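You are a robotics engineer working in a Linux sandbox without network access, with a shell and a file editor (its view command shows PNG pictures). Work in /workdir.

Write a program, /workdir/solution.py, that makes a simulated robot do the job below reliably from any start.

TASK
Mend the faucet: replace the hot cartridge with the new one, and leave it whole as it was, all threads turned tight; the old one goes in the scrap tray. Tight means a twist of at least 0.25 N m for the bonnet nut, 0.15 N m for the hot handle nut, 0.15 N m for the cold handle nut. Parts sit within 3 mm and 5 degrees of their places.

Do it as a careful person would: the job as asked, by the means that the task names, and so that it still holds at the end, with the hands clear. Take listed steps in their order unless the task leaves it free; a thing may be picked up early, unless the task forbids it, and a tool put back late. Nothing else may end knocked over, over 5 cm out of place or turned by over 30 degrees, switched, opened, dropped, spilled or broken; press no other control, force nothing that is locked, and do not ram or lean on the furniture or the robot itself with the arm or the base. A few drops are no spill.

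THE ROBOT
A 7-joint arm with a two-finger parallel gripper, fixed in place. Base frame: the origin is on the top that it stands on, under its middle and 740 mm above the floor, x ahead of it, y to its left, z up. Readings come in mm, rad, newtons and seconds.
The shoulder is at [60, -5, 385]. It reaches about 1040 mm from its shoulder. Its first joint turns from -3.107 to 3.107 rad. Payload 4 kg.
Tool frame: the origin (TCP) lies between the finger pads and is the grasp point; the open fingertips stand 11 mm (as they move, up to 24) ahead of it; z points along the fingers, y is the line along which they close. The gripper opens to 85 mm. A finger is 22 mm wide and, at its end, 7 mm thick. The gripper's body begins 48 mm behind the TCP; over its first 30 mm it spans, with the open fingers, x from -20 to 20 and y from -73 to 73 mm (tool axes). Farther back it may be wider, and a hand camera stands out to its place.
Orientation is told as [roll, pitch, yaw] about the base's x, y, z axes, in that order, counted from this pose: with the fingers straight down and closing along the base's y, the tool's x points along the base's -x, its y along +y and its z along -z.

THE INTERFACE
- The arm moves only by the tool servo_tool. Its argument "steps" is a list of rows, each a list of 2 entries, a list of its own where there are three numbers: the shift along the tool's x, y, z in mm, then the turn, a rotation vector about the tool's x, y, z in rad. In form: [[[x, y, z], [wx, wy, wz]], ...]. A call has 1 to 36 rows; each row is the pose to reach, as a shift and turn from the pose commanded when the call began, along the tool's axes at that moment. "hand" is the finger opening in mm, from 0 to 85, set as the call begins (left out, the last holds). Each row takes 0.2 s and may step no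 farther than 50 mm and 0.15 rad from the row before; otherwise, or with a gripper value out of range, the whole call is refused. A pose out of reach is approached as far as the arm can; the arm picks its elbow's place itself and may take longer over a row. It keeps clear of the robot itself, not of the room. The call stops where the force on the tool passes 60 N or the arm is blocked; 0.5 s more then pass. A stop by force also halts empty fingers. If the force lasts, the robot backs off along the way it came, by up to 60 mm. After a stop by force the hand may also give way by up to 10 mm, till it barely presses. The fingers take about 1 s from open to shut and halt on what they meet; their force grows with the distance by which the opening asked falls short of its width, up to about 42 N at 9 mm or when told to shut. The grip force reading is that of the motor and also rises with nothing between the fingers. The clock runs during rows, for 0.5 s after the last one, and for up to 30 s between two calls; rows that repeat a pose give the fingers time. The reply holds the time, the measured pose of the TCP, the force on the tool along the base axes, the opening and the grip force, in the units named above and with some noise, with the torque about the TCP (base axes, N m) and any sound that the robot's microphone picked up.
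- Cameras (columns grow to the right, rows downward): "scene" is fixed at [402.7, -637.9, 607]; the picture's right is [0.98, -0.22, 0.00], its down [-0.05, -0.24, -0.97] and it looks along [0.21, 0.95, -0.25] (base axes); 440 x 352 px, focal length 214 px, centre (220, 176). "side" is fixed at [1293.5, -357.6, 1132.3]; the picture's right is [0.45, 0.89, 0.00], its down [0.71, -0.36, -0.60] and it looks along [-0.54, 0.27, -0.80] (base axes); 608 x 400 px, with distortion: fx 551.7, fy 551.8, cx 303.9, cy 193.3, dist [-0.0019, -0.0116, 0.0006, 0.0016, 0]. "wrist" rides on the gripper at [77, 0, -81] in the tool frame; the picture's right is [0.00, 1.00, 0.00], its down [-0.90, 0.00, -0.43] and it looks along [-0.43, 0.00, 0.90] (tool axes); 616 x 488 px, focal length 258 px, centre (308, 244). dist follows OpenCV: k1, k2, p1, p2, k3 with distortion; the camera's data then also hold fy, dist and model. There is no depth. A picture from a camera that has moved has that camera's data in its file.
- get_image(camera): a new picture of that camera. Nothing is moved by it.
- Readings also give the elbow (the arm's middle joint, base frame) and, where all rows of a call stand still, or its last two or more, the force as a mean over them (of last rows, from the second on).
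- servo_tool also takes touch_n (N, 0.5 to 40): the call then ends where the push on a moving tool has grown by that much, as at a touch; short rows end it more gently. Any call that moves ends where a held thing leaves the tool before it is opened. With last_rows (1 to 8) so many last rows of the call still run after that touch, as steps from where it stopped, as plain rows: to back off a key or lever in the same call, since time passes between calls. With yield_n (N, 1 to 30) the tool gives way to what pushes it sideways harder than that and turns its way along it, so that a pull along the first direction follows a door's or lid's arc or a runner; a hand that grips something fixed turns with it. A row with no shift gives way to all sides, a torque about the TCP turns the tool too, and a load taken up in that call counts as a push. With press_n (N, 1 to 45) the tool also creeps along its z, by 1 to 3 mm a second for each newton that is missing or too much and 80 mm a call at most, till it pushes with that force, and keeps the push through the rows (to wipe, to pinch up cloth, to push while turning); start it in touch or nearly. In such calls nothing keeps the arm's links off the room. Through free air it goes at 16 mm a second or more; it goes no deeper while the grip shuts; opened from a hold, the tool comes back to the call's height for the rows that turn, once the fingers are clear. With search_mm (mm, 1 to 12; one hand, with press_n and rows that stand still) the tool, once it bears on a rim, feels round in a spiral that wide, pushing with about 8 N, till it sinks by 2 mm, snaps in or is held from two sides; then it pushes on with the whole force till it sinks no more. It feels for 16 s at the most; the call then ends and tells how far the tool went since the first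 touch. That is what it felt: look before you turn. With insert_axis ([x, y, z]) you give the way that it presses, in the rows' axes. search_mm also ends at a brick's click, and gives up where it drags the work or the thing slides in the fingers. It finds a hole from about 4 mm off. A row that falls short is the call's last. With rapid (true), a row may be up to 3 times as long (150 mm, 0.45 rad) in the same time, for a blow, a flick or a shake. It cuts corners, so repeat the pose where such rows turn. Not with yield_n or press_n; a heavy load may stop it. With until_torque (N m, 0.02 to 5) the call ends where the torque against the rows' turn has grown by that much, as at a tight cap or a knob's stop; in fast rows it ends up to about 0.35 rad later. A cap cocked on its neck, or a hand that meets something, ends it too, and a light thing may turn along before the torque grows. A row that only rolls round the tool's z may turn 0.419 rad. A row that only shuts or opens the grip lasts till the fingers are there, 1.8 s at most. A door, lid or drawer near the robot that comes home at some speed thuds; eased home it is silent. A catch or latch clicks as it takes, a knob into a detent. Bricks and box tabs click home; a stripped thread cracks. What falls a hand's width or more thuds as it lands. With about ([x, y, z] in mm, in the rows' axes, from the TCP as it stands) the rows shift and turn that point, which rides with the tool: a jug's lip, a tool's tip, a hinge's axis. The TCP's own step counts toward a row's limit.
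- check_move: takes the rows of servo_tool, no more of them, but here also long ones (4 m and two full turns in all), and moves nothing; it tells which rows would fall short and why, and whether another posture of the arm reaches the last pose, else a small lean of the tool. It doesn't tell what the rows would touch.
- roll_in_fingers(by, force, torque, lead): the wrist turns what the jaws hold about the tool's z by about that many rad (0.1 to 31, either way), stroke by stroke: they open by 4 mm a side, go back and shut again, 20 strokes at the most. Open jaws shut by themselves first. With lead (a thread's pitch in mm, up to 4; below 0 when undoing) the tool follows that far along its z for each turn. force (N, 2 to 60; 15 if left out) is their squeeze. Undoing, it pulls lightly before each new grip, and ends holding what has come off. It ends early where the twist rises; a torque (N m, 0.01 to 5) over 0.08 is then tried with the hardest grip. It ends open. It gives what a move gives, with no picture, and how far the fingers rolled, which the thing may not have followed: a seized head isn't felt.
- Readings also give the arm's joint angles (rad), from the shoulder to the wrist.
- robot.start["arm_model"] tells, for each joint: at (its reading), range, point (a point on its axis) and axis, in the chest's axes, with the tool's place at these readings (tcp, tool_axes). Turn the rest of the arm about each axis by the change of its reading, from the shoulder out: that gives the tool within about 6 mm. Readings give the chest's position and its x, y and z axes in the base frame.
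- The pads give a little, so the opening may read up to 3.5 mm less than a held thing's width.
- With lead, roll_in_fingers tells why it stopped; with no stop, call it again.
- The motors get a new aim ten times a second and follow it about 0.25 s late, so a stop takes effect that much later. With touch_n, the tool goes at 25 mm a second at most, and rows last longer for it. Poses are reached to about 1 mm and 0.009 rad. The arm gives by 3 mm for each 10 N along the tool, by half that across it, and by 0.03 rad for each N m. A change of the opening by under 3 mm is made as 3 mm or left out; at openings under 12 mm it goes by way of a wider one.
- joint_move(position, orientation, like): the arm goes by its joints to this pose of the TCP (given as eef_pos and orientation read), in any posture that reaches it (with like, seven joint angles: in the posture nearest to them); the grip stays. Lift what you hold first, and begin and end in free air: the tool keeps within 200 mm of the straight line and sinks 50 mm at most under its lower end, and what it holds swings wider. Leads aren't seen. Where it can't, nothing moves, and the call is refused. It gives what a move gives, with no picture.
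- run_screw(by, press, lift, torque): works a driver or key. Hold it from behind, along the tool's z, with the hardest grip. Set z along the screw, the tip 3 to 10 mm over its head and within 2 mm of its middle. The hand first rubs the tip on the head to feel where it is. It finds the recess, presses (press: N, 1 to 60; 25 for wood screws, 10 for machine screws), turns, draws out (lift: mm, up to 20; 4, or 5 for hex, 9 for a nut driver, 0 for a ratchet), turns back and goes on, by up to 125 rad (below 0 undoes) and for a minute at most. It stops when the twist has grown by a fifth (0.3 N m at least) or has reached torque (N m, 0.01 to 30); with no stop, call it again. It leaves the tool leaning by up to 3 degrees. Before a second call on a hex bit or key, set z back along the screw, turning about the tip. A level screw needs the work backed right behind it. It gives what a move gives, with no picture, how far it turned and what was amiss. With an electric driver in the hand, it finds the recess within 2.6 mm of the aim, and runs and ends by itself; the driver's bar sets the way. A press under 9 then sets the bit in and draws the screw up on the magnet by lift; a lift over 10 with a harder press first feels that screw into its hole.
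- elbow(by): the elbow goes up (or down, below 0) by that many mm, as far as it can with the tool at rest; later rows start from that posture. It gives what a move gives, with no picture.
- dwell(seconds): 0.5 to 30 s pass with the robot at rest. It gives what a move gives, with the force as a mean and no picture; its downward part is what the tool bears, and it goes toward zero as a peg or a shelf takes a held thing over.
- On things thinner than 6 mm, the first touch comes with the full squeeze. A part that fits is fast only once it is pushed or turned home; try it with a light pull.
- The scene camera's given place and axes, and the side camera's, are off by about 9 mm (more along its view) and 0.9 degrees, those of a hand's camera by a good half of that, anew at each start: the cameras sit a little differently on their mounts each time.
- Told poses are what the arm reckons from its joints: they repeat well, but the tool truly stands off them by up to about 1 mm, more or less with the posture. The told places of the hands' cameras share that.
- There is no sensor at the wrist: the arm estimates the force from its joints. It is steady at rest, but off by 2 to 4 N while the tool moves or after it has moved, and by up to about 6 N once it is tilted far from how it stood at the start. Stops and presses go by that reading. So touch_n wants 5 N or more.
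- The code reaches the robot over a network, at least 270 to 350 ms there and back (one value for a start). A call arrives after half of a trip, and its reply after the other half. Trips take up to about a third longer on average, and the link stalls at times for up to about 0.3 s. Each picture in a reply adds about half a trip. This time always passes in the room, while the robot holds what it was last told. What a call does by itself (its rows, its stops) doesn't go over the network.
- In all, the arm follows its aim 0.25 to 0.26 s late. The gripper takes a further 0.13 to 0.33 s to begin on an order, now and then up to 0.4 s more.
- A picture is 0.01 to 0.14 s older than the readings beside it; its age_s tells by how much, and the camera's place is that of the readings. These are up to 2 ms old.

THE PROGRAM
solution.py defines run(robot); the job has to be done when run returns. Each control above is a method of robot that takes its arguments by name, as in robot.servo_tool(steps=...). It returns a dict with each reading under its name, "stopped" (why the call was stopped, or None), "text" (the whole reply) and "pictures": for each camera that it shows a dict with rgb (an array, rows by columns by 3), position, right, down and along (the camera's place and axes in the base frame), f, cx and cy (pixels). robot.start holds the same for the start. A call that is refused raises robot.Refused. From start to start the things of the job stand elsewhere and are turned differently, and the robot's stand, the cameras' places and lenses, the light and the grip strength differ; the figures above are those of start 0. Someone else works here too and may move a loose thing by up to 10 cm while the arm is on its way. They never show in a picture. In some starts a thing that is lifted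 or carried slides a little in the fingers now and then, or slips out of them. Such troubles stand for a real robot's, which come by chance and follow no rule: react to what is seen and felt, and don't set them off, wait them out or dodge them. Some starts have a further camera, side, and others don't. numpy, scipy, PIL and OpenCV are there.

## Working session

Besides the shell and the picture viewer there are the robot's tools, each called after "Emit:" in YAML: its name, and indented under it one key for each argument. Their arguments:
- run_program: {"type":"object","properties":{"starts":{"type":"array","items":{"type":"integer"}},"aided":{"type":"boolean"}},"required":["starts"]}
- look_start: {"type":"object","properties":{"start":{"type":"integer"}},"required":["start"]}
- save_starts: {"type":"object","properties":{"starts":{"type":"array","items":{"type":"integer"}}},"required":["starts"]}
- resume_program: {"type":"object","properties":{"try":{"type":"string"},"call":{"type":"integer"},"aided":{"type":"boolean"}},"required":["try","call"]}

Start 0 reads:
time: 0.0
eef_pos: [504.5, -203.8, 347.6]
orientation: [-0.002, -0.002, -0.001]
contact_force: [0.1, 0.1, -0.1]
wrist_torque: [-0.02, 0.02, 0.0]
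opening: 85.2
grasp_force: 0.0
joint angles: [-0.047, 0.511, 0.618, 1.449, -0.3, 1.276, -2.45]
elbow: [269.1, -17.1, 749.8]
chest position: [-0.0, 0.0, 384.9]
chest axes: [[1.0, -0.0002, 0.0], [0.0002, 1.0, 0.0], [0.0, 0.0, 1.0]]
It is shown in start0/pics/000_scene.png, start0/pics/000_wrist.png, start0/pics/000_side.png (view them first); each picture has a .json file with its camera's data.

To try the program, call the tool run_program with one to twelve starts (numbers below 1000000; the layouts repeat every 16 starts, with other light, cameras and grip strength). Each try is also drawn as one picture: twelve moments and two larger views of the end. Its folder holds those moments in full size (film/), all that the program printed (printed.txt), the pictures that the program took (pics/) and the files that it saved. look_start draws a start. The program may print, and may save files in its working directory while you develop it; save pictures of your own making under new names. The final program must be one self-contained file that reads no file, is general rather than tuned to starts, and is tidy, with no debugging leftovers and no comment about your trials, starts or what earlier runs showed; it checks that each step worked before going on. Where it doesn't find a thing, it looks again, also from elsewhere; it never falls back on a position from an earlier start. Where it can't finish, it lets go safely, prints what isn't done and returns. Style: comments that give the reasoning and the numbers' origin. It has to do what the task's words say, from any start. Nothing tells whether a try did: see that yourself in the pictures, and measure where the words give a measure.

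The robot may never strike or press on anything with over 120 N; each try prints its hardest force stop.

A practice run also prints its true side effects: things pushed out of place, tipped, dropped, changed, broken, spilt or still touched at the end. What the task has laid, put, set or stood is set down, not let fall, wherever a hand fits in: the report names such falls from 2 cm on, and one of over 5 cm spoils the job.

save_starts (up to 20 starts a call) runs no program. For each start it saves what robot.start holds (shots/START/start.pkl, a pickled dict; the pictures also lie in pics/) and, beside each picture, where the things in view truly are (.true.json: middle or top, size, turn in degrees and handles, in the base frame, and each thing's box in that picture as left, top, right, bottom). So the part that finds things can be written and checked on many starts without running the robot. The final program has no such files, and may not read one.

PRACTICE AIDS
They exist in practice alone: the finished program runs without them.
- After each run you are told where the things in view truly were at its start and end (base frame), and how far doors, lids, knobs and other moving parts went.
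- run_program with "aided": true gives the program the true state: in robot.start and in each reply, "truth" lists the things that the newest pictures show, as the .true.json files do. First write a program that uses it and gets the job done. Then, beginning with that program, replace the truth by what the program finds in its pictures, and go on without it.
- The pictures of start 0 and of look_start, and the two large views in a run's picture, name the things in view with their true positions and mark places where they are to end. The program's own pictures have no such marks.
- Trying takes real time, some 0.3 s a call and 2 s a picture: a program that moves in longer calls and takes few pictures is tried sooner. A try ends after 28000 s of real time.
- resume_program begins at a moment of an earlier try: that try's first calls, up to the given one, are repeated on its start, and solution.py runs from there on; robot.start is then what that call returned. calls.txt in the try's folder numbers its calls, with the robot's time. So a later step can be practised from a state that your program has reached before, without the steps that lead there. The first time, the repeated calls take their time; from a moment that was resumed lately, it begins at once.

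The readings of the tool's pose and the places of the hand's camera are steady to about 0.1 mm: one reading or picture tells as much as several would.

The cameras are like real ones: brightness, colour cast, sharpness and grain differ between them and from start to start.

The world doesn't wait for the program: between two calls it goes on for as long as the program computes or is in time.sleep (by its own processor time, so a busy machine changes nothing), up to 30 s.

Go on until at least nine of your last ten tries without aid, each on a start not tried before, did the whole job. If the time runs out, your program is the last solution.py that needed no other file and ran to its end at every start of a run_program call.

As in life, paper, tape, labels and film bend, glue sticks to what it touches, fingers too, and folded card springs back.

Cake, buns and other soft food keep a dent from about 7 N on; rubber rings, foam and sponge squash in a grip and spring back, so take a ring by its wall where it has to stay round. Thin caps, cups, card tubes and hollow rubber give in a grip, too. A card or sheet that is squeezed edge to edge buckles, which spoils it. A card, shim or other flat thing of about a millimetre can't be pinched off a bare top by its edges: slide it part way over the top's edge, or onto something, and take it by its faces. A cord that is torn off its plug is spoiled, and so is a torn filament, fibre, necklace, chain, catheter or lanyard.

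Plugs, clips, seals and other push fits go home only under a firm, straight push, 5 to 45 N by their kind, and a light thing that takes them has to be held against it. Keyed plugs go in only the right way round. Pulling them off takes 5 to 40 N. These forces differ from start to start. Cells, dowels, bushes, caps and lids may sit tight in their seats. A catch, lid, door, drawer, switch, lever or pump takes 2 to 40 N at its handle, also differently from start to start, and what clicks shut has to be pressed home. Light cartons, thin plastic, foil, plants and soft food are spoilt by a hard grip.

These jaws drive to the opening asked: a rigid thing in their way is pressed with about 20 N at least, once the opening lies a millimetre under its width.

```bash
cd /workdir && ls -laR . | head -50 && cat start0/pics/*.json && nproc && free -g && python3 -c "import sys,numpy,scipy,cv2;print(sys.version,numpy.__version__,scipy.__version__,cv2.__version__)"
```

```text
.:
total 16
drwxr-xr-x  4 agent agent 4096 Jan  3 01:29 .
drwxr-xr-x 22 root  root  4096 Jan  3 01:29 ..
drwxr-xr-x  2 agent agent 4096 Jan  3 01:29 pics
drwxr-xr-x  3 agent agent 4096 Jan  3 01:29 start0

./pics:
total 8
drwxr-xr-x 2 agent agent 4096 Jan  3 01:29 .
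drwxr-xr-x 4 agent agent 4096 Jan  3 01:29 ..

./start0:
total 12
drwxr-xr-x 3 agent agent 4096 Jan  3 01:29 .
drwxr-xr-x 4 agent agent 4096 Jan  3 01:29 ..
drwxr-xr-x 2 agent agent 4096 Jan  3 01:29 pics

./start0/pics:
total 964
drwxr-xr-x 2 agent agent   4096 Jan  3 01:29 .
drwxr-xr-x 3 agent agent   4096 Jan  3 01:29 ..
-rw-r--r-- 1 agent agent    195 Jan  1  1970 000_scene.json
-rw-r--r-- 1 agent agent 247288 Jan  1  1970 000_scene.png
-rw-r--r-- 1 agent agent    276 Jan  1  1970 000_side.json
-rw-r--r-- 1 agent agent 323479 Jan  1  1970 000_side.png
-rw-r--r-- 1 agent agent    195 Jan  1  1970 000_wrist.json
-rw-r--r-- 1 agent agent 392257 Jan  1  1970 000_wrist.png
{"position": [402.7, -637.9, 607.0], "right": [0.9761, -0.2172, 0.0], "down": [-0.054, -0.2427, -0.9686], "along": [0.2104, 0.9455, -0.2487], "f": 214.2, "cx": 220.0, "cy": 176.0, "age_s": 0.101}{"position": [1293.5, -357.6, 1132.3], "right": [0.4544, 0.8908, 0.0], "down": [0.7094, -0.3619, -0.6048], "along": [-0.5387, 0.2748, -0.7964], "f": 551.7, "cx": 303.9, "cy": 193.3, "fy": 551.8, "dist": [-0.0019, -0.0116, 0.0006, 0.0016, 0], "model": "radial", "age_s": 0.106}{"position": [426.5, -204.1, 429.1], "right": [0.0014, 1.0, -0.0019], "down": [0.9026, -0.0005, 0.4305], "along": [0.4305, -0.0024, -0.9026], "f": 257.7, "cx": 308.0, "cy": 244.0, "age_s": 0.108}2
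               total        used        free      shared  buff/cache   available
Mem:               3           0           3           0           0           3
Swap:              0           0           0
3.13.15 (main, Aug  5 2026, 12:25:43) [GCC 15.3.0] 2.3.5 1.16.1 4.12.0
```

View /workdir/start0/pics/000_scene.png

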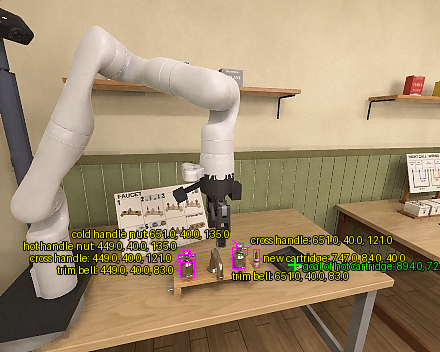

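View /workdir/start0/pics/000_wrist.png

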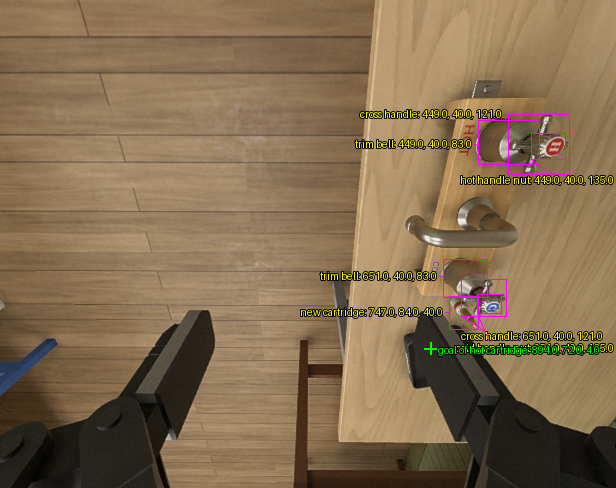

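View /workdir/start0/pics/000_side.png

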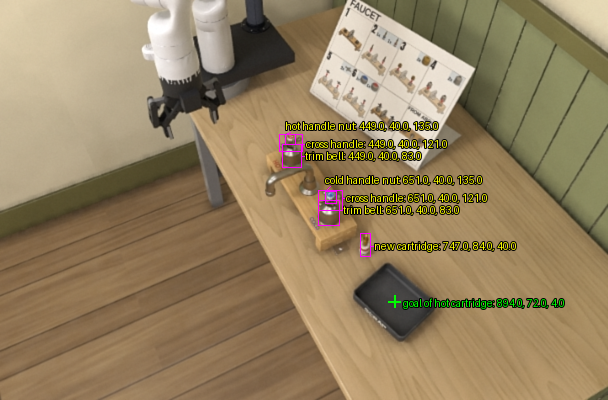

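Emit:
save_starts:
  starts: [0,1,2,3,4,5,6,7,8,9,10,11,12,13,14,15]

```text
shots/0: start.pkl, pics/000_scene.true.json, pics/000_wrist.true.json, pics/000_side.true.json
shots/1: start.pkl, pics/000_scene.true.json, pics/000_wrist.true.json, pics/000_side.true.json
shots/2: start.pkl, pics/000_scene.true.json, pics/000_wrist.true.json, pics/000_side.true.json
shots/3: start.pkl, pics/000_scene.true.json, pics/000_wrist.true.json, pics/000_side.true.json
shots/4: start.pkl, pics/000_scene.true.json, pics/000_wrist.true.json, pics/000_side.true.json
shots/5: start.pkl, pics/000_scene.true.json, pics/000_wrist.true.json, pics/000_side.true.json
shots/6: start.pkl, pics/000_scene.true.json, pics/000_wrist.true.json, pics/000_side.true.json
shots/7: start.pkl, pics/000_scene.true.json, pics/000_wrist.true.json, pics/000_side.true.json
shots/8: start.pkl, pics/000_scene.true.json, pics/000_wrist.true.json, pics/000_side.true.json
shots/9: start.pkl, pics/000_scene.true.json, pics/000_wrist.true.json, pics/000_side.true.json
shots/10: start.pkl, pics/000_scene.true.json, pics/000_wrist.true.json, pics/000_side.true.json
shots/11: start.pkl, pics/000_scene.true.json, pics/000_wrist.true.json, pics/000_side.true.json
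shots/12: start.pkl, pics/000_scene.true.json, pics/000_wrist.true.json, pics/000_side.true.json
shots/13: start.pkl, pics/000_scene.true.json, pics/000_wrist.true.json, pics/000_side.true.json
shots/14: start.pkl, pics/000_scene.true.json, pics/000_wrist.true.json, pics/000_side.true.json
shots/15: start.pkl, pics/000_scene.true.json, pics/000_wrist.true.json, pics/000_side.true.json
```

```bash
cd /workdir && ls shots/0 shots/0/pics && cat shots/0/pics/000_side.true.json && echo && cat shots/0/pics/000_wrist.true.json && echo && cat shots/0/pics/000_scene.true.json && python3 -c "
import pickle
s=pickle.load(open('shots/0/start.pkl','rb'))
for k,v in s.items():
    if k=='pictures':
        for c,p in v.items(): print(c,{a:(b if a!='rgb' else b.shape) for a,b in p.items()})
    else: print(k,':',v)
"
```

```text
shots/0:
pics
start.pkl

shots/0/pics:
000_scene.json
000_scene.png
000_scene.true.json
000_side.json
000_side.png
000_side.true.json
000_wrist.json
000_wrist.png
000_wrist.true.json
{"time_s": 0.0, "things": [{"name": "new cartridge", "centre": [747.0, 84.0, 40.0], "size": [22.0, 22.0, 79.0], "yaw": 94.0, "tilt": 0, "foot_top_z": [0.0, 79.0], "box": [360, 233, 370, 256]}, {"name": "trim bell", "centre": [449.0, 40.0, 83.0], "size": [48.0, 48.0, 55.0], "yaw": 0.0, "tilt": 0, "foot_top_z": [55.0, 110.0], "box": [282, 144, 301, 167]}, {"name": "cross handle", "centre": [449.0, 40.0, 121.0], "size": [60.0, 60.0, 14.0], "yaw": 0.0, "tilt": 0, "foot_top_z": [114.0, 128.0], "box": [279, 134, 302, 151]}, {"name": "trim bell", "centre": [651.0, 40.0, 83.0], "size": [48.0, 48.0, 55.0], "yaw": 0.0, "tilt": 0, "foot_top_z": [55.0, 110.0], "box": [318, 200, 339, 225]}, {"name": "cross handle", "centre": [651.0, 40.0, 121.0], "size": [60.0, 60.0, 14.0], "yaw": 0.0, "tilt":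 0, "foot_top_z": [114.0, 128.0], "box": [318, 190, 342, 210]}, {"name": "hot handle nut", "centre": [449.0, 40.0, 135.0], "size": [25.0, 25.0, 14.0], "yaw": 0.0, "tilt": 0, "foot_top_z": [128.0, 142.0], "box": [285, 134, 295, 144]}, {"name": "cold handle nut", "centre": [651.0, 40.0, 135.0], "size": [25.0, 25.0, 14.0], "yaw": 0.0, "tilt": 0, "foot_top_z": [128.0, 142.0], "box": [325, 191, 336, 203]}, {"name": "scrap tray inside", "top": [894.0, 72.0, 4.0], "size": [140.0, 110.0], "yaw": 15.0}]}
{"time_s": 0.0, "things": [{"name": "new cartridge", "centre": [747.0, 84.0, 40.0], "size": [22.0, 22.0, 79.0], "yaw": 94.0, "tilt": 0, "foot_top_z": [0.0, 79.0], "box": [449, 296, 478, 329]}, {"name": "trim bell", "centre": [449.0, 40.0, 83.0], "size": [48.0, 48.0, 55.0], "yaw": 0.0, "tilt": 0, "foot_top_z": [55.0, 110.0], "box": [478, 120, 539, 164]}, {"name": "cross handle", "centre": [449.0, 40.0, 121.0], "size": [60.0, 60.0, 14.0], "yaw": 0.0, "tilt": 0, "foot_top_z": [114.0, 128.0], "box": [508, 114, 569, 174]}, {"name": "trim bell", "centre": [651.0, 40.0, 83.0], "size": [48.0, 48.0, 55.0], "yaw": 0.0, "tilt": 0, "foot_top_z": [55.0, 110.0], "box": [443, 259, 487, 297]}, {"name": "cross handle", "centre": [651.0, 40.0, 121.0], "size": [60.0, 60.0, 14.0], "yaw": 0.0, "tilt": 0, "foot_top_z": [114.0, 128.0], "box": [461, 279, 506, 316]}, {"name": "hot handle nut", "centre": [449.0, 40.0, 135.0], "size": [25.0, 25.0, 14.0], "yaw": 0.0, "tilt": 0, "foot_top_z": [128.0, 142.0], "box": [531, 133, 565, 159]}, {"name": "cold handle nut", "centre": [651.0, 40.0, 135.0], "size": [25.0, 25.0, 14.0], "yaw": 0.0, "tilt": 0, "foot_top_z": [128.0, 142.0], "box": [477, 294, 501, 313]}, {"name": "scrap tray inside", "top": [894.0, 72.0, 4.0], "size": [140.0, 110.0], "yaw": 15.0}]}
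{"time_s": 0.0, "things": [{"name": "new cartridge", "centre": [747.0, 84.0, 40.0], "size": [22.0, 22.0, 79.0], "yaw": 94.0, "tilt": 0, "foot_top_z": [0.0, 79.0], "box": [253, 249, 259, 267]}, {"name": "trim bell", "centre": [449.0, 40.0, 83.0], "size": [48.0, 48.0, 55.0], "yaw": 0.0, "tilt": 0, "foot_top_z": [55.0, 110.0], "box": [180, 259, 194, 277]}, {"name": "cross handle", "centre": [449.0, 40.0, 121.0], "size": [60.0, 60.0, 14.0], "yaw": 0.0, "tilt": 0, "foot_top_z": [114.0, 128.0], "box": [178, 254, 195, 262]}, {"name": "trim bell", "centre": [651.0, 40.0, 83.0], "size": [48.0, 48.0, 55.0], "yaw": 0.0, "tilt": 0, "foot_top_z": [55.0, 110.0], "box": [232, 251, 245, 268]}, {"name": "cross handle", "centre": [651.0, 40.0, 121.0], "size": [60.0, 60.0, 14.0], "yaw": 0.0, "tilt": 0, "foot_top_z": [114.0, 128.0], "box": [232, 247, 247, 255]}, {"name": "hot handle nut", "centre": [449.0, 40.0, 135.0], "size": [25.0, 25.0, 14.0], "yaw": 0.0, "tilt": 0, "foot_top_z": [128.0, 142.0], "box": [183, 250, 190, 257]}, {"name": "cold handle nut", "centre": [651.0, 40.0, 135.0], "size": [25.0, 25.0, 14.0], "yaw": 0.0, "tilt": 0, "foot_top_z": [128.0, 142.0], "box": [236, 243, 243, 249]}, {"name": "scrap tray inside", "top": [894.0, 72.0, 4.0], "size": [140.0, 110.0], "yaw": 15.0}]}stopped : None
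text : time: 0.0
eef_pos: [504.5, -203.8, 347.6]
orientation: [-0.002, -0.002, -0.001]
contact_force: [0.1, 0.1, -0.1]
wrist_torque: [-0.02, 0.02, 0.0]
opening: 85.2
grasp_force: 0.0
joint angles: [-0.047, 0.511, 0.618, 1.449, -0.3, 1.276, -2.45]
elbow: [269.1, -17.1, 749.8]
chest position: [-0.0, 0.0, 384.9]
chest axes: [[1.0, -0.0002, 0.0], [0.0002, 1.0, 0.0], [0.0, 0.0, 1.0]]
time : 0.0
eef_pos : [504.5, -203.8, 347.6]
orientation : [-0.002, -0.002, -0.001]
contact_force : [0.1, 0.1, -0.1]
wrist_torque : [-0.02, 0.02, 0.0]
opening : 85.2
grasp_force : 0.0
joint angles : [-0.047, 0.511, 0.618, 1.449, -0.3, 1.276, -2.45]
elbow : [269.1, -17.1, 749.8]
chest position : [-0.0, 0.0, 384.9]
chest axes : [[1.0, -0.0002, 0.0], [0.0002, 1.0, 0.0], [0.0, 0.0, 1.0]]
scene {'position': array([ 402.7, -637.9,  607. ]), 'right': array([ 0.9761, -0.2172,  0.    ]), 'down': array([-0.054 , -0.2427, -0.9686]), 'along': array([ 0.2104,  0.9455, -0.2487]), 'f': 214.2, 'cx': 220.0, 'cy': 176.0, 'age_s': 0.101, 'rgb': (352, 440, 3)}
wrist {'position': array([ 426.5, -204.1,  429.1]), 'right': array([ 0.0014,  1.    , -0.0019]), 'down': array([ 9.026e-01, -5.000e-04,  4.305e-01]), 'along': array([ 0.4305, -0.0024, -0.9026]), 'f': 257.7, 'cx': 308.0, 'cy': 244.0, 'age_s': 0.108, 'rgb': (488, 616, 3)}
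side {'position': array([1293.5, -357.6, 1132.3]), 'right': array([0.4544, 0.8908, 0.    ]), 'down': array([ 0.7094, -0.3619, -0.6048]), 'along': array([-0.5387,  0.2748, -0.7964]), 'f': 551.7, 'cx': 303.9, 'cy': 193.3, 'fy': 551.8, 'dist': array([-0.0019, -0.0116,  0.0006,  0.0016,  0.    ]), 'model': 'radial', 'age_s': 0.106, 'rgb': (400, 608, 3)}
arm_model : {'at': [-0.04765, 0.51156, 0.61837, 1.4481, -0.30037, 1.27549, -2.44992], 'range': [[-3.05433, 3.05433], [-2.19911, 2.19911], [-3.05433, 3.05433], [0.03491, 2.53073], [-3.05433, 3.05433], [-2.04204, 2.04204], [-3.05433, 3.05433]], 'point': [[60.0, 0.0, -128.3], [59.7, -5.4, 0.0], [162.3, -16.6, 183.5], [268.7, -16.5, 365.1], [425.7, -138.9, 303.0], [503.9, -203.5, 272.4], [504.2, -203.6, 104.9]], 'axis': [[0.0, 0.0, 1.0], [0.0477, 0.9989, 0.0], [-0.489, 0.0233, -0.872], [0.5437, 0.7898, -0.2838], [-0.7368, 0.6112, 0.2892], [0.6383, 0.7698, -0.0006], [-0.0011, 0.0017, 1.0]], 'slides': [False, False, False, False, False, False, False], 'tcp': [504.3, -203.9, -37.1], 'tool_axes': [[-1.0, 0.0005, -0.0011], [0.0005, 1.0, -0.0017], [0.0011, -0.0017, -1.0]]}
```

```bash
cd /workdir && python3 -c "
import pickle,json,glob
import numpy as np, cv2
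for i in range(16):
    s=pickle.load(open(f'shots/{i}/start.pkl','rb'))
    print(i,s['eef_pos'],s['orientation'],s['joint angles'],s['chest position'],list(s['pictures']), [ (p['rgb'].shape,p['f']) for p in s['pictures'].values()])
    seen=set()
    for f in glob.glob(f'shots/{i}/pics/*.true.json'):
        for t in json.load(open(f))['things']:
            k=(t['name'],tuple(t.get('centre',t.get('top'))),tuple(t['size']),t['yaw'])
            seen.add(k)
    for k in sorted(seen): print('    ',k)
for c in ['scene','wrist','side']:
    ims=[]
    for i in range(16):
        im=cv2.imread(f'shots/{i}/pics/000_{c}.png')
        im=cv2.resize(im,(480,380))
        cv2.putText(im,str(i),(5,20),0,0.7,(0,255,0),2)
        ims.append(im)
    cv2.imwrite(f'/tmp/m_{c}.png',np.vstack([np.hstack(ims[r*4:r*4+4]) for r in range(4)]))
"
```

```text
0 [504.5, -203.8, 347.6] [-0.002, -0.002, -0.001] [-0.047, 0.511, 0.618, 1.449, -0.3, 1.276, -2.45] [-0.0, 0.0, 384.9] ['scene', 'wrist', 'side'] [((352, 440, 3), 214.2), ((488, 616, 3), 257.7), ((400, 608, 3), 551.7)]
     ('cold handle nut', (651.0, 40.0, 135.0), (25.0, 25.0, 14.0), 0.0)
     ('cross handle', (449.0, 40.0, 121.0), (60.0, 60.0, 14.0), 0.0)
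     ('cross handle', (651.0, 40.0, 121.0), (60.0, 60.0, 14.0), 0.0)
     ('hot handle nut', (449.0, 40.0, 135.0), (25.0, 25.0, 14.0), 0.0)
     ('new cartridge', (747.0, 84.0, 40.0), (22.0, 22.0, 79.0), 94.0)
     ('scrap tray inside', (894.0, 72.0, 4.0), (140.0, 110.0), 15.0)
     ('trim bell', (449.0, 40.0, 83.0), (48.0, 48.0, 55.0), 0.0)
     ('trim bell', (651.0, 40.0, 83.0), (48.0, 48.0, 55.0), 0.0)
1 [500.4, 212.6, 425.7] [0.002, 0.0, 0.0] [0.126, 0.489, -0.555, 1.227, 0.25, 1.492, 2.496] [-0.1, -0.1, 384.8] ['scene', 'wrist', 'side'] [((352, 440, 3), 208.8), ((488, 616, 3), 257.7), ((400, 608, 3), 399.7)]
     ('cold handle nut', (651.0, -110.0, 135.0), (25.0, 25.0, 14.0), 0.0)
     ('cross handle', (449.0, -110.0, 121.0), (60.0, 60.0, 14.0), 0.0)
     ('cross handle', (651.0, -110.0, 121.0), (60.0, 60.0, 14.0), 0.0)
     ('hot handle nut', (449.0, -110.0, 135.0), (25.0, 25.0, 14.0), 0.0)
     ('leaflet', (468.0, 242.0, 133.0), (420.0, 193.0, 265.0), 18.0)
     ('new cartridge', (786.0, -204.0, 40.0), (22.0, 22.0, 79.0), -87.0)
     ('scrap tray inside', (828.0, 33.0, 4.0), (140.0, 110.0), 7.0)
     ('trim bell', (449.0, -110.0, 83.0), (48.0, 48.0, 55.0), 0.0)
     ('trim bell', (651.0, -110.0, 83.0), (48.0, 48.0, 55.0), 0.0)
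2 [431.4, -159.8, 390.7] [0.002, -0.002, 0.0] [0.283, 0.323, 0.941, 1.642, -0.271, 1.312, -2.438] [0.1, 0.2, 384.8] ['scene', 'wrist', 'side'] [((352, 440, 3), 197.0), ((488, 616, 3), 257.7), ((400, 608, 3), 492.4)]
     ('cold handle nut', (601.0, 40.0, 135.0), (25.0, 25.0, 14.0), 0.0)
     ('cross handle', (399.0, 40.0, 121.0), (60.0, 60.0, 14.0), 0.0)
     ('cross handle', (601.0, 40.0, 121.0), (60.0, 60.0, 14.0), 0.0)
     ('hot handle nut', (399.0, 40.0, 135.0), (25.0, 25.0, 14.0), 0.0)
     ('new cartridge', (679.0, -39.0, 40.0), (22.0, 22.0, 79.0), -18.0)
     ('scrap tray inside', (820.0, 87.0, 4.0), (140.0, 110.0), -32.0)
     ('trim bell', (399.0, 40.0, 83.0), (48.0, 48.0, 55.0), 0.0)
     ('trim bell', (601.0, 40.0, 83.0), (48.0, 48.0, 55.0), 0.0)
3 [539.8, 57.6, 337.5] [0.0, 0.0, 0.0] [-0.461, 0.689, -1.045, 1.447, 0.6, 1.347, 2.525] [-0.1, -0.1, 384.6] ['scene', 'wrist', 'side'] [((352, 440, 3), 187.3), ((488, 616, 3), 257.7), ((400, 608, 3), 474.8)]
     ('cold handle nut', (601.0, 40.0, 135.0), (25.0, 25.0, 14.0), 0.0)
     ('cross handle', (399.0, 40.0, 121.0), (60.0, 60.0, 14.0), 0.0)
     ('cross handle', (601.0, 40.0, 121.0), (60.0, 60.0, 14.0), 0.0)
     ('hot handle nut', (399.0, 40.0, 135.0), (25.0, 25.0, 14.0), 0.0)
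     ('new cartridge', (710.0, -22.0, 40.0), (22.0, 22.0, 79.0), 145.0)
     ('scrap tray', (814.0, 170.0, 14.0), (150.0, 120.0, 28.0), 2.0)
     ('scrap tray inside', (814.0, 170.0, 4.0), (140.0, 110.0), 2.0)
     ('trim bell', (399.0, 40.0, 83.0), (48.0, 48.0, 55.0), 0.0)
     ('trim bell', (601.0, 40.0, 83.0), (48.0, 48.0, 55.0), 0.0)
4 [411.3, 194.8, 365.1] [0.0, 0.0, 0.002] [0.028, 0.33, -0.639, 1.67, 0.208, 1.211, 2.431] [-0.0, -0.1, 384.8] ['scene', 'wrist', 'side'] [((352, 440, 3), 170.2), ((488, 616, 3), 257.7), ((400, 608, 3), 551.7)]
     ('cold handle nut', (537.0, -169.0, 135.0), (25.0, 25.0, 14.0), 135.0)
     ('cross handle', (537.0, -169.0, 121.0), (60.0, 60.0, 14.0), 135.0)
     ('cross handle', (679.0, -312.0, 121.0), (60.0, 60.0, 14.0), 135.0)
     ('hot handle nut', (679.0, -312.0, 135.0), (25.0, 25.0, 14.0), 135.0)
     ('new cartridge', (624.0, -139.0, 40.0), (22.0, 22.0, 79.0), 163.0)
     ('scrap tray', (324.0, -51.0, 14.0), (150.0, 120.0, 28.0), 173.0)
     ('scrap tray inside', (324.0, -51.0, 4.0), (140.0, 110.0), 173.0)
     ('trim bell', (537.0, -169.0, 83.0), (48.0, 48.0, 55.0), 135.0)
     ('trim bell', (679.0, -312.0, 83.0), (48.0, 48.0, 55.0), 135.0)
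5 [493.1, -186.1, 358.0] [0.0, 0.0, -0.002] [0.047, 0.478, 0.712, 1.491, -0.319, 1.29, -2.447] [0.1, -0.2, 384.6] ['scene', 'wrist', 'side'] [((352, 440, 3), 206.5), ((488, 616, 3), 257.7), ((400, 608, 3), 485.9)]
     ('cold handle nut', (551.0, -10.0, 135.0), (25.0, 25.0, 14.0), 0.0)
     ('cross handle', (349.0, -10.0, 121.0), (60.0, 60.0, 14.0), 0.0)
     ('cross handle', (551.0, -10.0, 121.0), (60.0, 60.0, 14.0), 0.0)
     ('hot handle nut', (349.0, -10.0, 135.0), (25.0, 25.0, 14.0), 0.0)
     ('new cartridge', (803.0, -104.0, 40.0), (22.0, 22.0, 79.0), -135.0)
     ('scrap tray inside', (723.0, 80.0, 4.0), (140.0, 110.0), -10.0)
     ('trim bell', (349.0, -10.0, 83.0), (48.0, 48.0, 55.0), 0.0)
     ('trim bell', (551.0, -10.0, 83.0), (48.0, 48.0, 55.0), 0.0)
6 [459.4, 29.3, 433.6] [0.0, -0.002, 0.0] [-0.709, 0.428, -1.171, 1.497, 0.394, 1.477, 2.676] [-0.0, -0.1, 384.9] ['scene', 'wrist', 'side'] [((352, 440, 3), 170.3), ((488, 616, 3), 257.7), ((400, 608, 3), 551.7)]
     ('cold handle nut', (551.0, 40.0, 135.0), (25.0, 25.0, 14.0), 0.0)
     ('cross handle', (349.0, 40.0, 121.0), (60.0, 60.0, 14.0), 0.0)
     ('cross handle', (551.0, 40.0, 121.0), (60.0, 60.0, 14.0), 0.0)
     ('hot handle nut', (349.0, 40.0, 135.0), (25.0, 25.0, 14.0), 0.0)
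     ('new cartridge', (507.0, 126.0, 40.0), (22.0, 22.0, 79.0), 33.0)
     ('scrap tray inside', (713.0, 147.0, 4.0), (140.0, 110.0), 179.0)
     ('trim bell', (349.0, 40.0, 83.0), (48.0, 48.0, 55.0), 0.0)
     ('trim bell', (551.0, 40.0, 83.0), (48.0, 48.0, 55.0), 0.0)
7 [522.3, 150.2, 419.2] [0.0, 0.0, 0.0] [-0.178, 0.571, -0.902, 1.246, 0.438, 1.522, 2.48] [-0.1, 0.2, 384.9] ['scene', 'wrist', 'side'] [((352, 440, 3), 181.8), ((488, 616, 3), 257.7), ((400, 608, 3), 551.7)]
     ('cold handle nut', (551.0, -110.0, 135.0), (25.0, 25.0, 14.0), 0.0)
     ('cross handle', (349.0, -110.0, 121.0), (60.0, 60.0, 14.0), 0.0)
     ('cross handle', (551.0, -110.0, 121.0), (60.0, 60.0, 14.0), 0.0)
     ('hot handle nut', (349.0, -110.0, 135.0), (25.0, 25.0, 14.0), 0.0)
     ('leaflet', (360.0, 119.0, 133.0), (420.0, 193.0, 265.0), 14.0)
     ('new cartridge', (675.0, -123.0, 40.0), (22.0, 22.0, 79.0), -88.0)
     ('scrap tray inside', (716.0, 9.0, 4.0), (140.0, 110.0), 31.0)
     ('trim bell', (349.0, -110.0, 83.0), (48.0, 48.0, 55.0), 0.0)
     ('trim bell', (551.0, -110.0, 83.0), (48.0, 48.0, 55.0), 0.0)
8 [367.4, 260.9, 404.7] [0.0, 0.002, 0.0] [0.489, 0.255, -0.274, 1.58, 0.07, 1.319, 2.37] [-0.0, -0.0, 384.7] ['scene', 'wrist', 'side'] [((352, 440, 3), 172.0), ((488, 616, 3), 257.7), ((400, 608, 3), 424.8)]
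     ('cold handle nut', (601.0, -10.0, 135.0), (25.0, 25.0, 14.0), 0.0)
     ('cross handle', (399.0, -10.0, 121.0), (60.0, 60.0, 14.0), 0.0)
     ('cross handle', (601.0, -10.0, 121.0), (60.0, 60.0, 14.0), 0.0)
     ('hot handle nut', (399.0, -10.0, 135.0), (25.0, 25.0, 14.0), 0.0)
     ('leaflet', (402.0, 317.0, 133.0), (420.0, 193.0, 265.0), 14.0)
     ('new cartridge', (761.0, 60.0, 40.0), (22.0, 22.0, 79.0), 26.0)
     ('scrap tray inside', (755.0, 182.0, 4.0), (140.0, 110.0), 6.0)
     ('trim bell', (399.0, -10.0, 83.0), (48.0, 48.0, 55.0), 0.0)
     ('trim bell', (601.0, -10.0, 83.0), (48.0, 48.0, 55.0), 0.0)
9 [447.7, 103.1, 379.3] [0.0, 0.0, 0.002] [-0.314, 0.346, -0.777, 1.635, 0.251, 1.265, 2.632] [0.2, -0.1, 384.7] ['scene', 'wrist', 'side'] [((352, 440, 3), 182.9), ((488, 616, 3), 257.7), ((400, 608, 3), 414.7)]
     ('cold handle nut', (538.0, 312.0, 135.0), (25.0, 25.0, 14.0), 45.0)
     ('cross handle', (395.0, 169.0, 121.0), (60.0, 60.0, 14.0), 45.0)
     ('cross handle', (538.0, 312.0, 121.0), (60.0, 60.0, 14.0), 45.0)
     ('hot handle nut', (395.0, 169.0, 135.0), (25.0, 25.0, 14.0), 45.0)
     ('leaflet', (277.0, 392.0, 133.0), (420.0, 193.0, 265.0), 45.0)
     ('new cartridge', (398.0, 254.0, 40.0), (22.0, 22.0, 79.0), 173.0)
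     ('scrap tray inside', (714.0, 430.0, 4.0), (140.0, 110.0), 74.0)
     ('trim bell', (395.0, 169.0, 83.0), (48.0, 48.0, 55.0), 45.0)
     ('trim bell', (538.0, 312.0, 83.0), (48.0, 48.0, 55.0), 45.0)
10 [520.6, 155.8, 425.4] [0.0, 0.0, 0.0] [-0.152, 0.56, -0.874, 1.23, 0.421, 1.534, 2.485] [0.0, 0.1, 384.8] ['scene', 'wrist', 'side'] [((352, 440, 3), 221.5), ((488, 616, 3), 257.7), ((400, 608, 3), 551.7)]
     ('cold handle nut', (501.0, -10.0, 135.0), (25.0, 25.0, 14.0), 0.0)
     ('cross handle', (299.0, -10.0, 121.0), (60.0, 60.0, 14.0), 0.0)
     ('cross handle', (501.0, -10.0, 121.0), (60.0, 60.0, 14.0), 0.0)
     ('hot handle nut', (299.0, -10.0, 135.0), (25.0, 25.0, 14.0), 0.0)
     ('leaflet', (323.0, 346.0, 133.0), (420.0, 193.0, 265.0), -2.0)
     ('new cartridge', (583.0, -102.0, 40.0), (22.0, 22.0, 79.0), -109.0)
     ('scrap tray', (684.0, 165.0, 14.0), (150.0, 120.0, 28.0), 36.0)
     ('scrap tray inside', (684.0, 165.0, 4.0), (140.0, 110.0), 36.0)
     ('trim bell', (299.0, -10.0, 83.0), (48.0, 48.0, 55.0), 0.0)
     ('trim bell', (501.0, -10.0, 83.0), (48.0, 48.0, 55.0), 0.0)
11 [504.7, 173.0, 418.2] [0.0, 0.0, 0.0] [-0.059, 0.499, -0.73, 1.286, 0.328, 1.473, 2.503] [0.1, 0.1, 384.8] ['scene', 'wrist', 'side'] [((352, 440, 3), 200.7), ((488, 616, 3), 257.7), ((400, 608, 3), 551.7)]
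     ('cold handle nut', (467.0, 453.0, 135.0), (25.0, 25.0, 14.0), 45.0)
     ('cross handle', (324.0, 311.0, 121.0), (60.0, 60.0, 14.0), 45.0)
     ('cross handle', (467.0, 453.0, 121.0), (60.0, 60.0, 14.0), 45.0)
     ('hot handle nut', (324.0, 311.0, 135.0), (25.0, 25.0, 14.0), 45.0)
     ('new cartridge', (430.0, 303.0, 40.0), (22.0, 22.0, 79.0), 104.0)
     ('scrap tray inside', (621.0, 590.0, 4.0), (140.0, 110.0), -118.0)
     ('trim bell', (324.0, 311.0, 83.0), (48.0, 48.0, 55.0), 45.0)
     ('trim bell', (467.0, 453.0, 83.0), (48.0, 48.0, 55.0), 45.0)
12 [502.6, -97.7, 383.3] [0.0, 0.0, 0.0] [0.37, 0.456, 0.908, 1.501, -0.361, 1.361, -2.578] [-0.3, -0.2, 384.8] ['scene', 'wrist', 'side'] [((352, 440, 3), 226.9), ((488, 616, 3), 257.7), ((400, 608, 3), 462.0)]
     ('cold handle nut', (651.0, 40.0, 135.0), (25.0, 25.0, 14.0), 0.0)
     ('cross handle', (449.0, 40.0, 121.0), (60.0, 60.0, 14.0), 0.0)
     ('cross handle', (651.0, 40.0, 121.0), (60.0, 60.0, 14.0), 0.0)
     ('hot handle nut', (449.0, 40.0, 135.0), (25.0, 25.0, 14.0), 0.0)
     ('new cartridge', (807.0, 15.0, 40.0), (22.0, 22.0, 79.0), -129.0)
     ('scrap tray inside', (872.0, 134.0, 4.0), (140.0, 110.0), -25.0)
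     ('trim bell', (449.0, 40.0, 83.0), (48.0, 48.0, 55.0), 0.0)
     ('trim bell', (651.0, 40.0, 83.0), (48.0, 48.0, 55.0), 0.0)
13 [476.3, 261.3, 377.6] [0.0, 0.0, 0.002] [0.389, 0.476, -0.274, 1.346, 0.127, 1.335, 2.478] [0.1, 0.0, 384.7] ['scene', 'wrist', 'side'] [((352, 440, 3), 205.3), ((488, 616, 3), 257.7), ((400, 608, 3), 515.2)]
     ('cold handle nut', (701.0, -60.0, 135.0), (25.0, 25.0, 14.0), 0.0)
     ('cross handle', (499.0, -60.0, 121.0), (60.0, 60.0, 14.0), 0.0)
     ('cross handle', (701.0, -60.0, 121.0), (60.0, 60.0, 14.0), 0.0)
     ('hot handle nut', (499.0, -60.0, 135.0), (25.0, 25.0, 14.0), 0.0)
     ('leaflet', (457.0, 281.0, 133.0), (420.0, 193.0, 265.0), 6.0)
     ('new cartridge', (777.0, -176.0, 40.0), (22.0, 22.0, 79.0), 97.0)
     ('scrap tray inside', (848.0, 26.0, 4.0), (140.0, 110.0), -69.0)
     ('trim bell', (499.0, -60.0, 83.0), (48.0, 48.0, 55.0), 0.0)
     ('trim bell', (701.0, -60.0, 83.0), (48.0, 48.0, 55.0), 0.0)
14 [536.0, -87.4, 334.7] [-0.003, 0.004, 0.007] [0.351, 0.574, 0.88, 1.494, -0.447, 1.286, -2.559] [-0.2, 0.2, 384.9] ['scene', 'wrist', 'side'] [((352, 440, 3), 197.5), ((488, 616, 3), 257.7), ((400, 608, 3), 551.7)]
     ('cold handle nut', (601.0, -60.0, 135.0), (25.0, 25.0, 14.0), 0.0)
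     ('cross handle', (399.0, -60.0, 121.0), (60.0, 60.0, 14.0), 0.0)
     ('cross handle', (601.0, -60.0, 121.0), (60.0, 60.0, 14.0), 0.0)
     ('hot handle nut', (399.0, -60.0, 135.0), (25.0, 25.0, 14.0), 0.0)
     ('leaflet', (439.0, 260.0, 133.0), (420.0, 193.0, 265.0), -19.0)
     ('new cartridge', (789.0, -155.0, 40.0), (22.0, 22.0, 79.0), -132.0)
     ('scrap tray inside', (793.0, 104.0, 4.0), (140.0, 110.0), -22.0)
     ('trim bell', (399.0, -60.0, 83.0), (48.0, 48.0, 55.0), 0.0)
     ('trim bell', (601.0, -60.0, 83.0), (48.0, 48.0, 55.0), 0.0)
15 [416.5, 141.4, 347.6] [0.0, 0.0, 0.0] [-0.236, 0.344, -0.81, 1.759, 0.271, 1.155, 2.487] [0.1, 0.1, 384.7] ['scene', 'wrist', 'side'] [((352, 440, 3), 188.6), ((488, 616, 3), 257.7), ((400, 608, 3), 549.8)]
     ('cold handle nut', (601.0, -10.0, 135.0), (25.0, 25.0, 14.0), 0.0)
     ('cross handle', (399.0, -10.0, 121.0), (60.0, 60.0, 14.0), 0.0)
     ('cross handle', (601.0, -10.0, 121.0), (60.0, 60.0, 14.0), 0.0)
     ('hot handle nut', (399.0, -10.0, 135.0), (25.0, 25.0, 14.0), 0.0)
     ('leaflet', (416.0, 238.0, 133.0), (420.0, 193.0, 265.0), 8.0)
     ('new cartridge', (828.0, -96.0, 40.0), (22.0, 22.0, 79.0), -131.0)
     ('scrap tray inside', (760.0, 91.0, 4.0), (140.0, 110.0), 172.0)
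     ('trim bell', (399.0, -10.0, 83.0), (48.0, 48.0, 55.0), 0.0)
     ('trim bell', (601.0, -10.0, 83.0), (48.0, 48.0, 55.0), 0.0)
```

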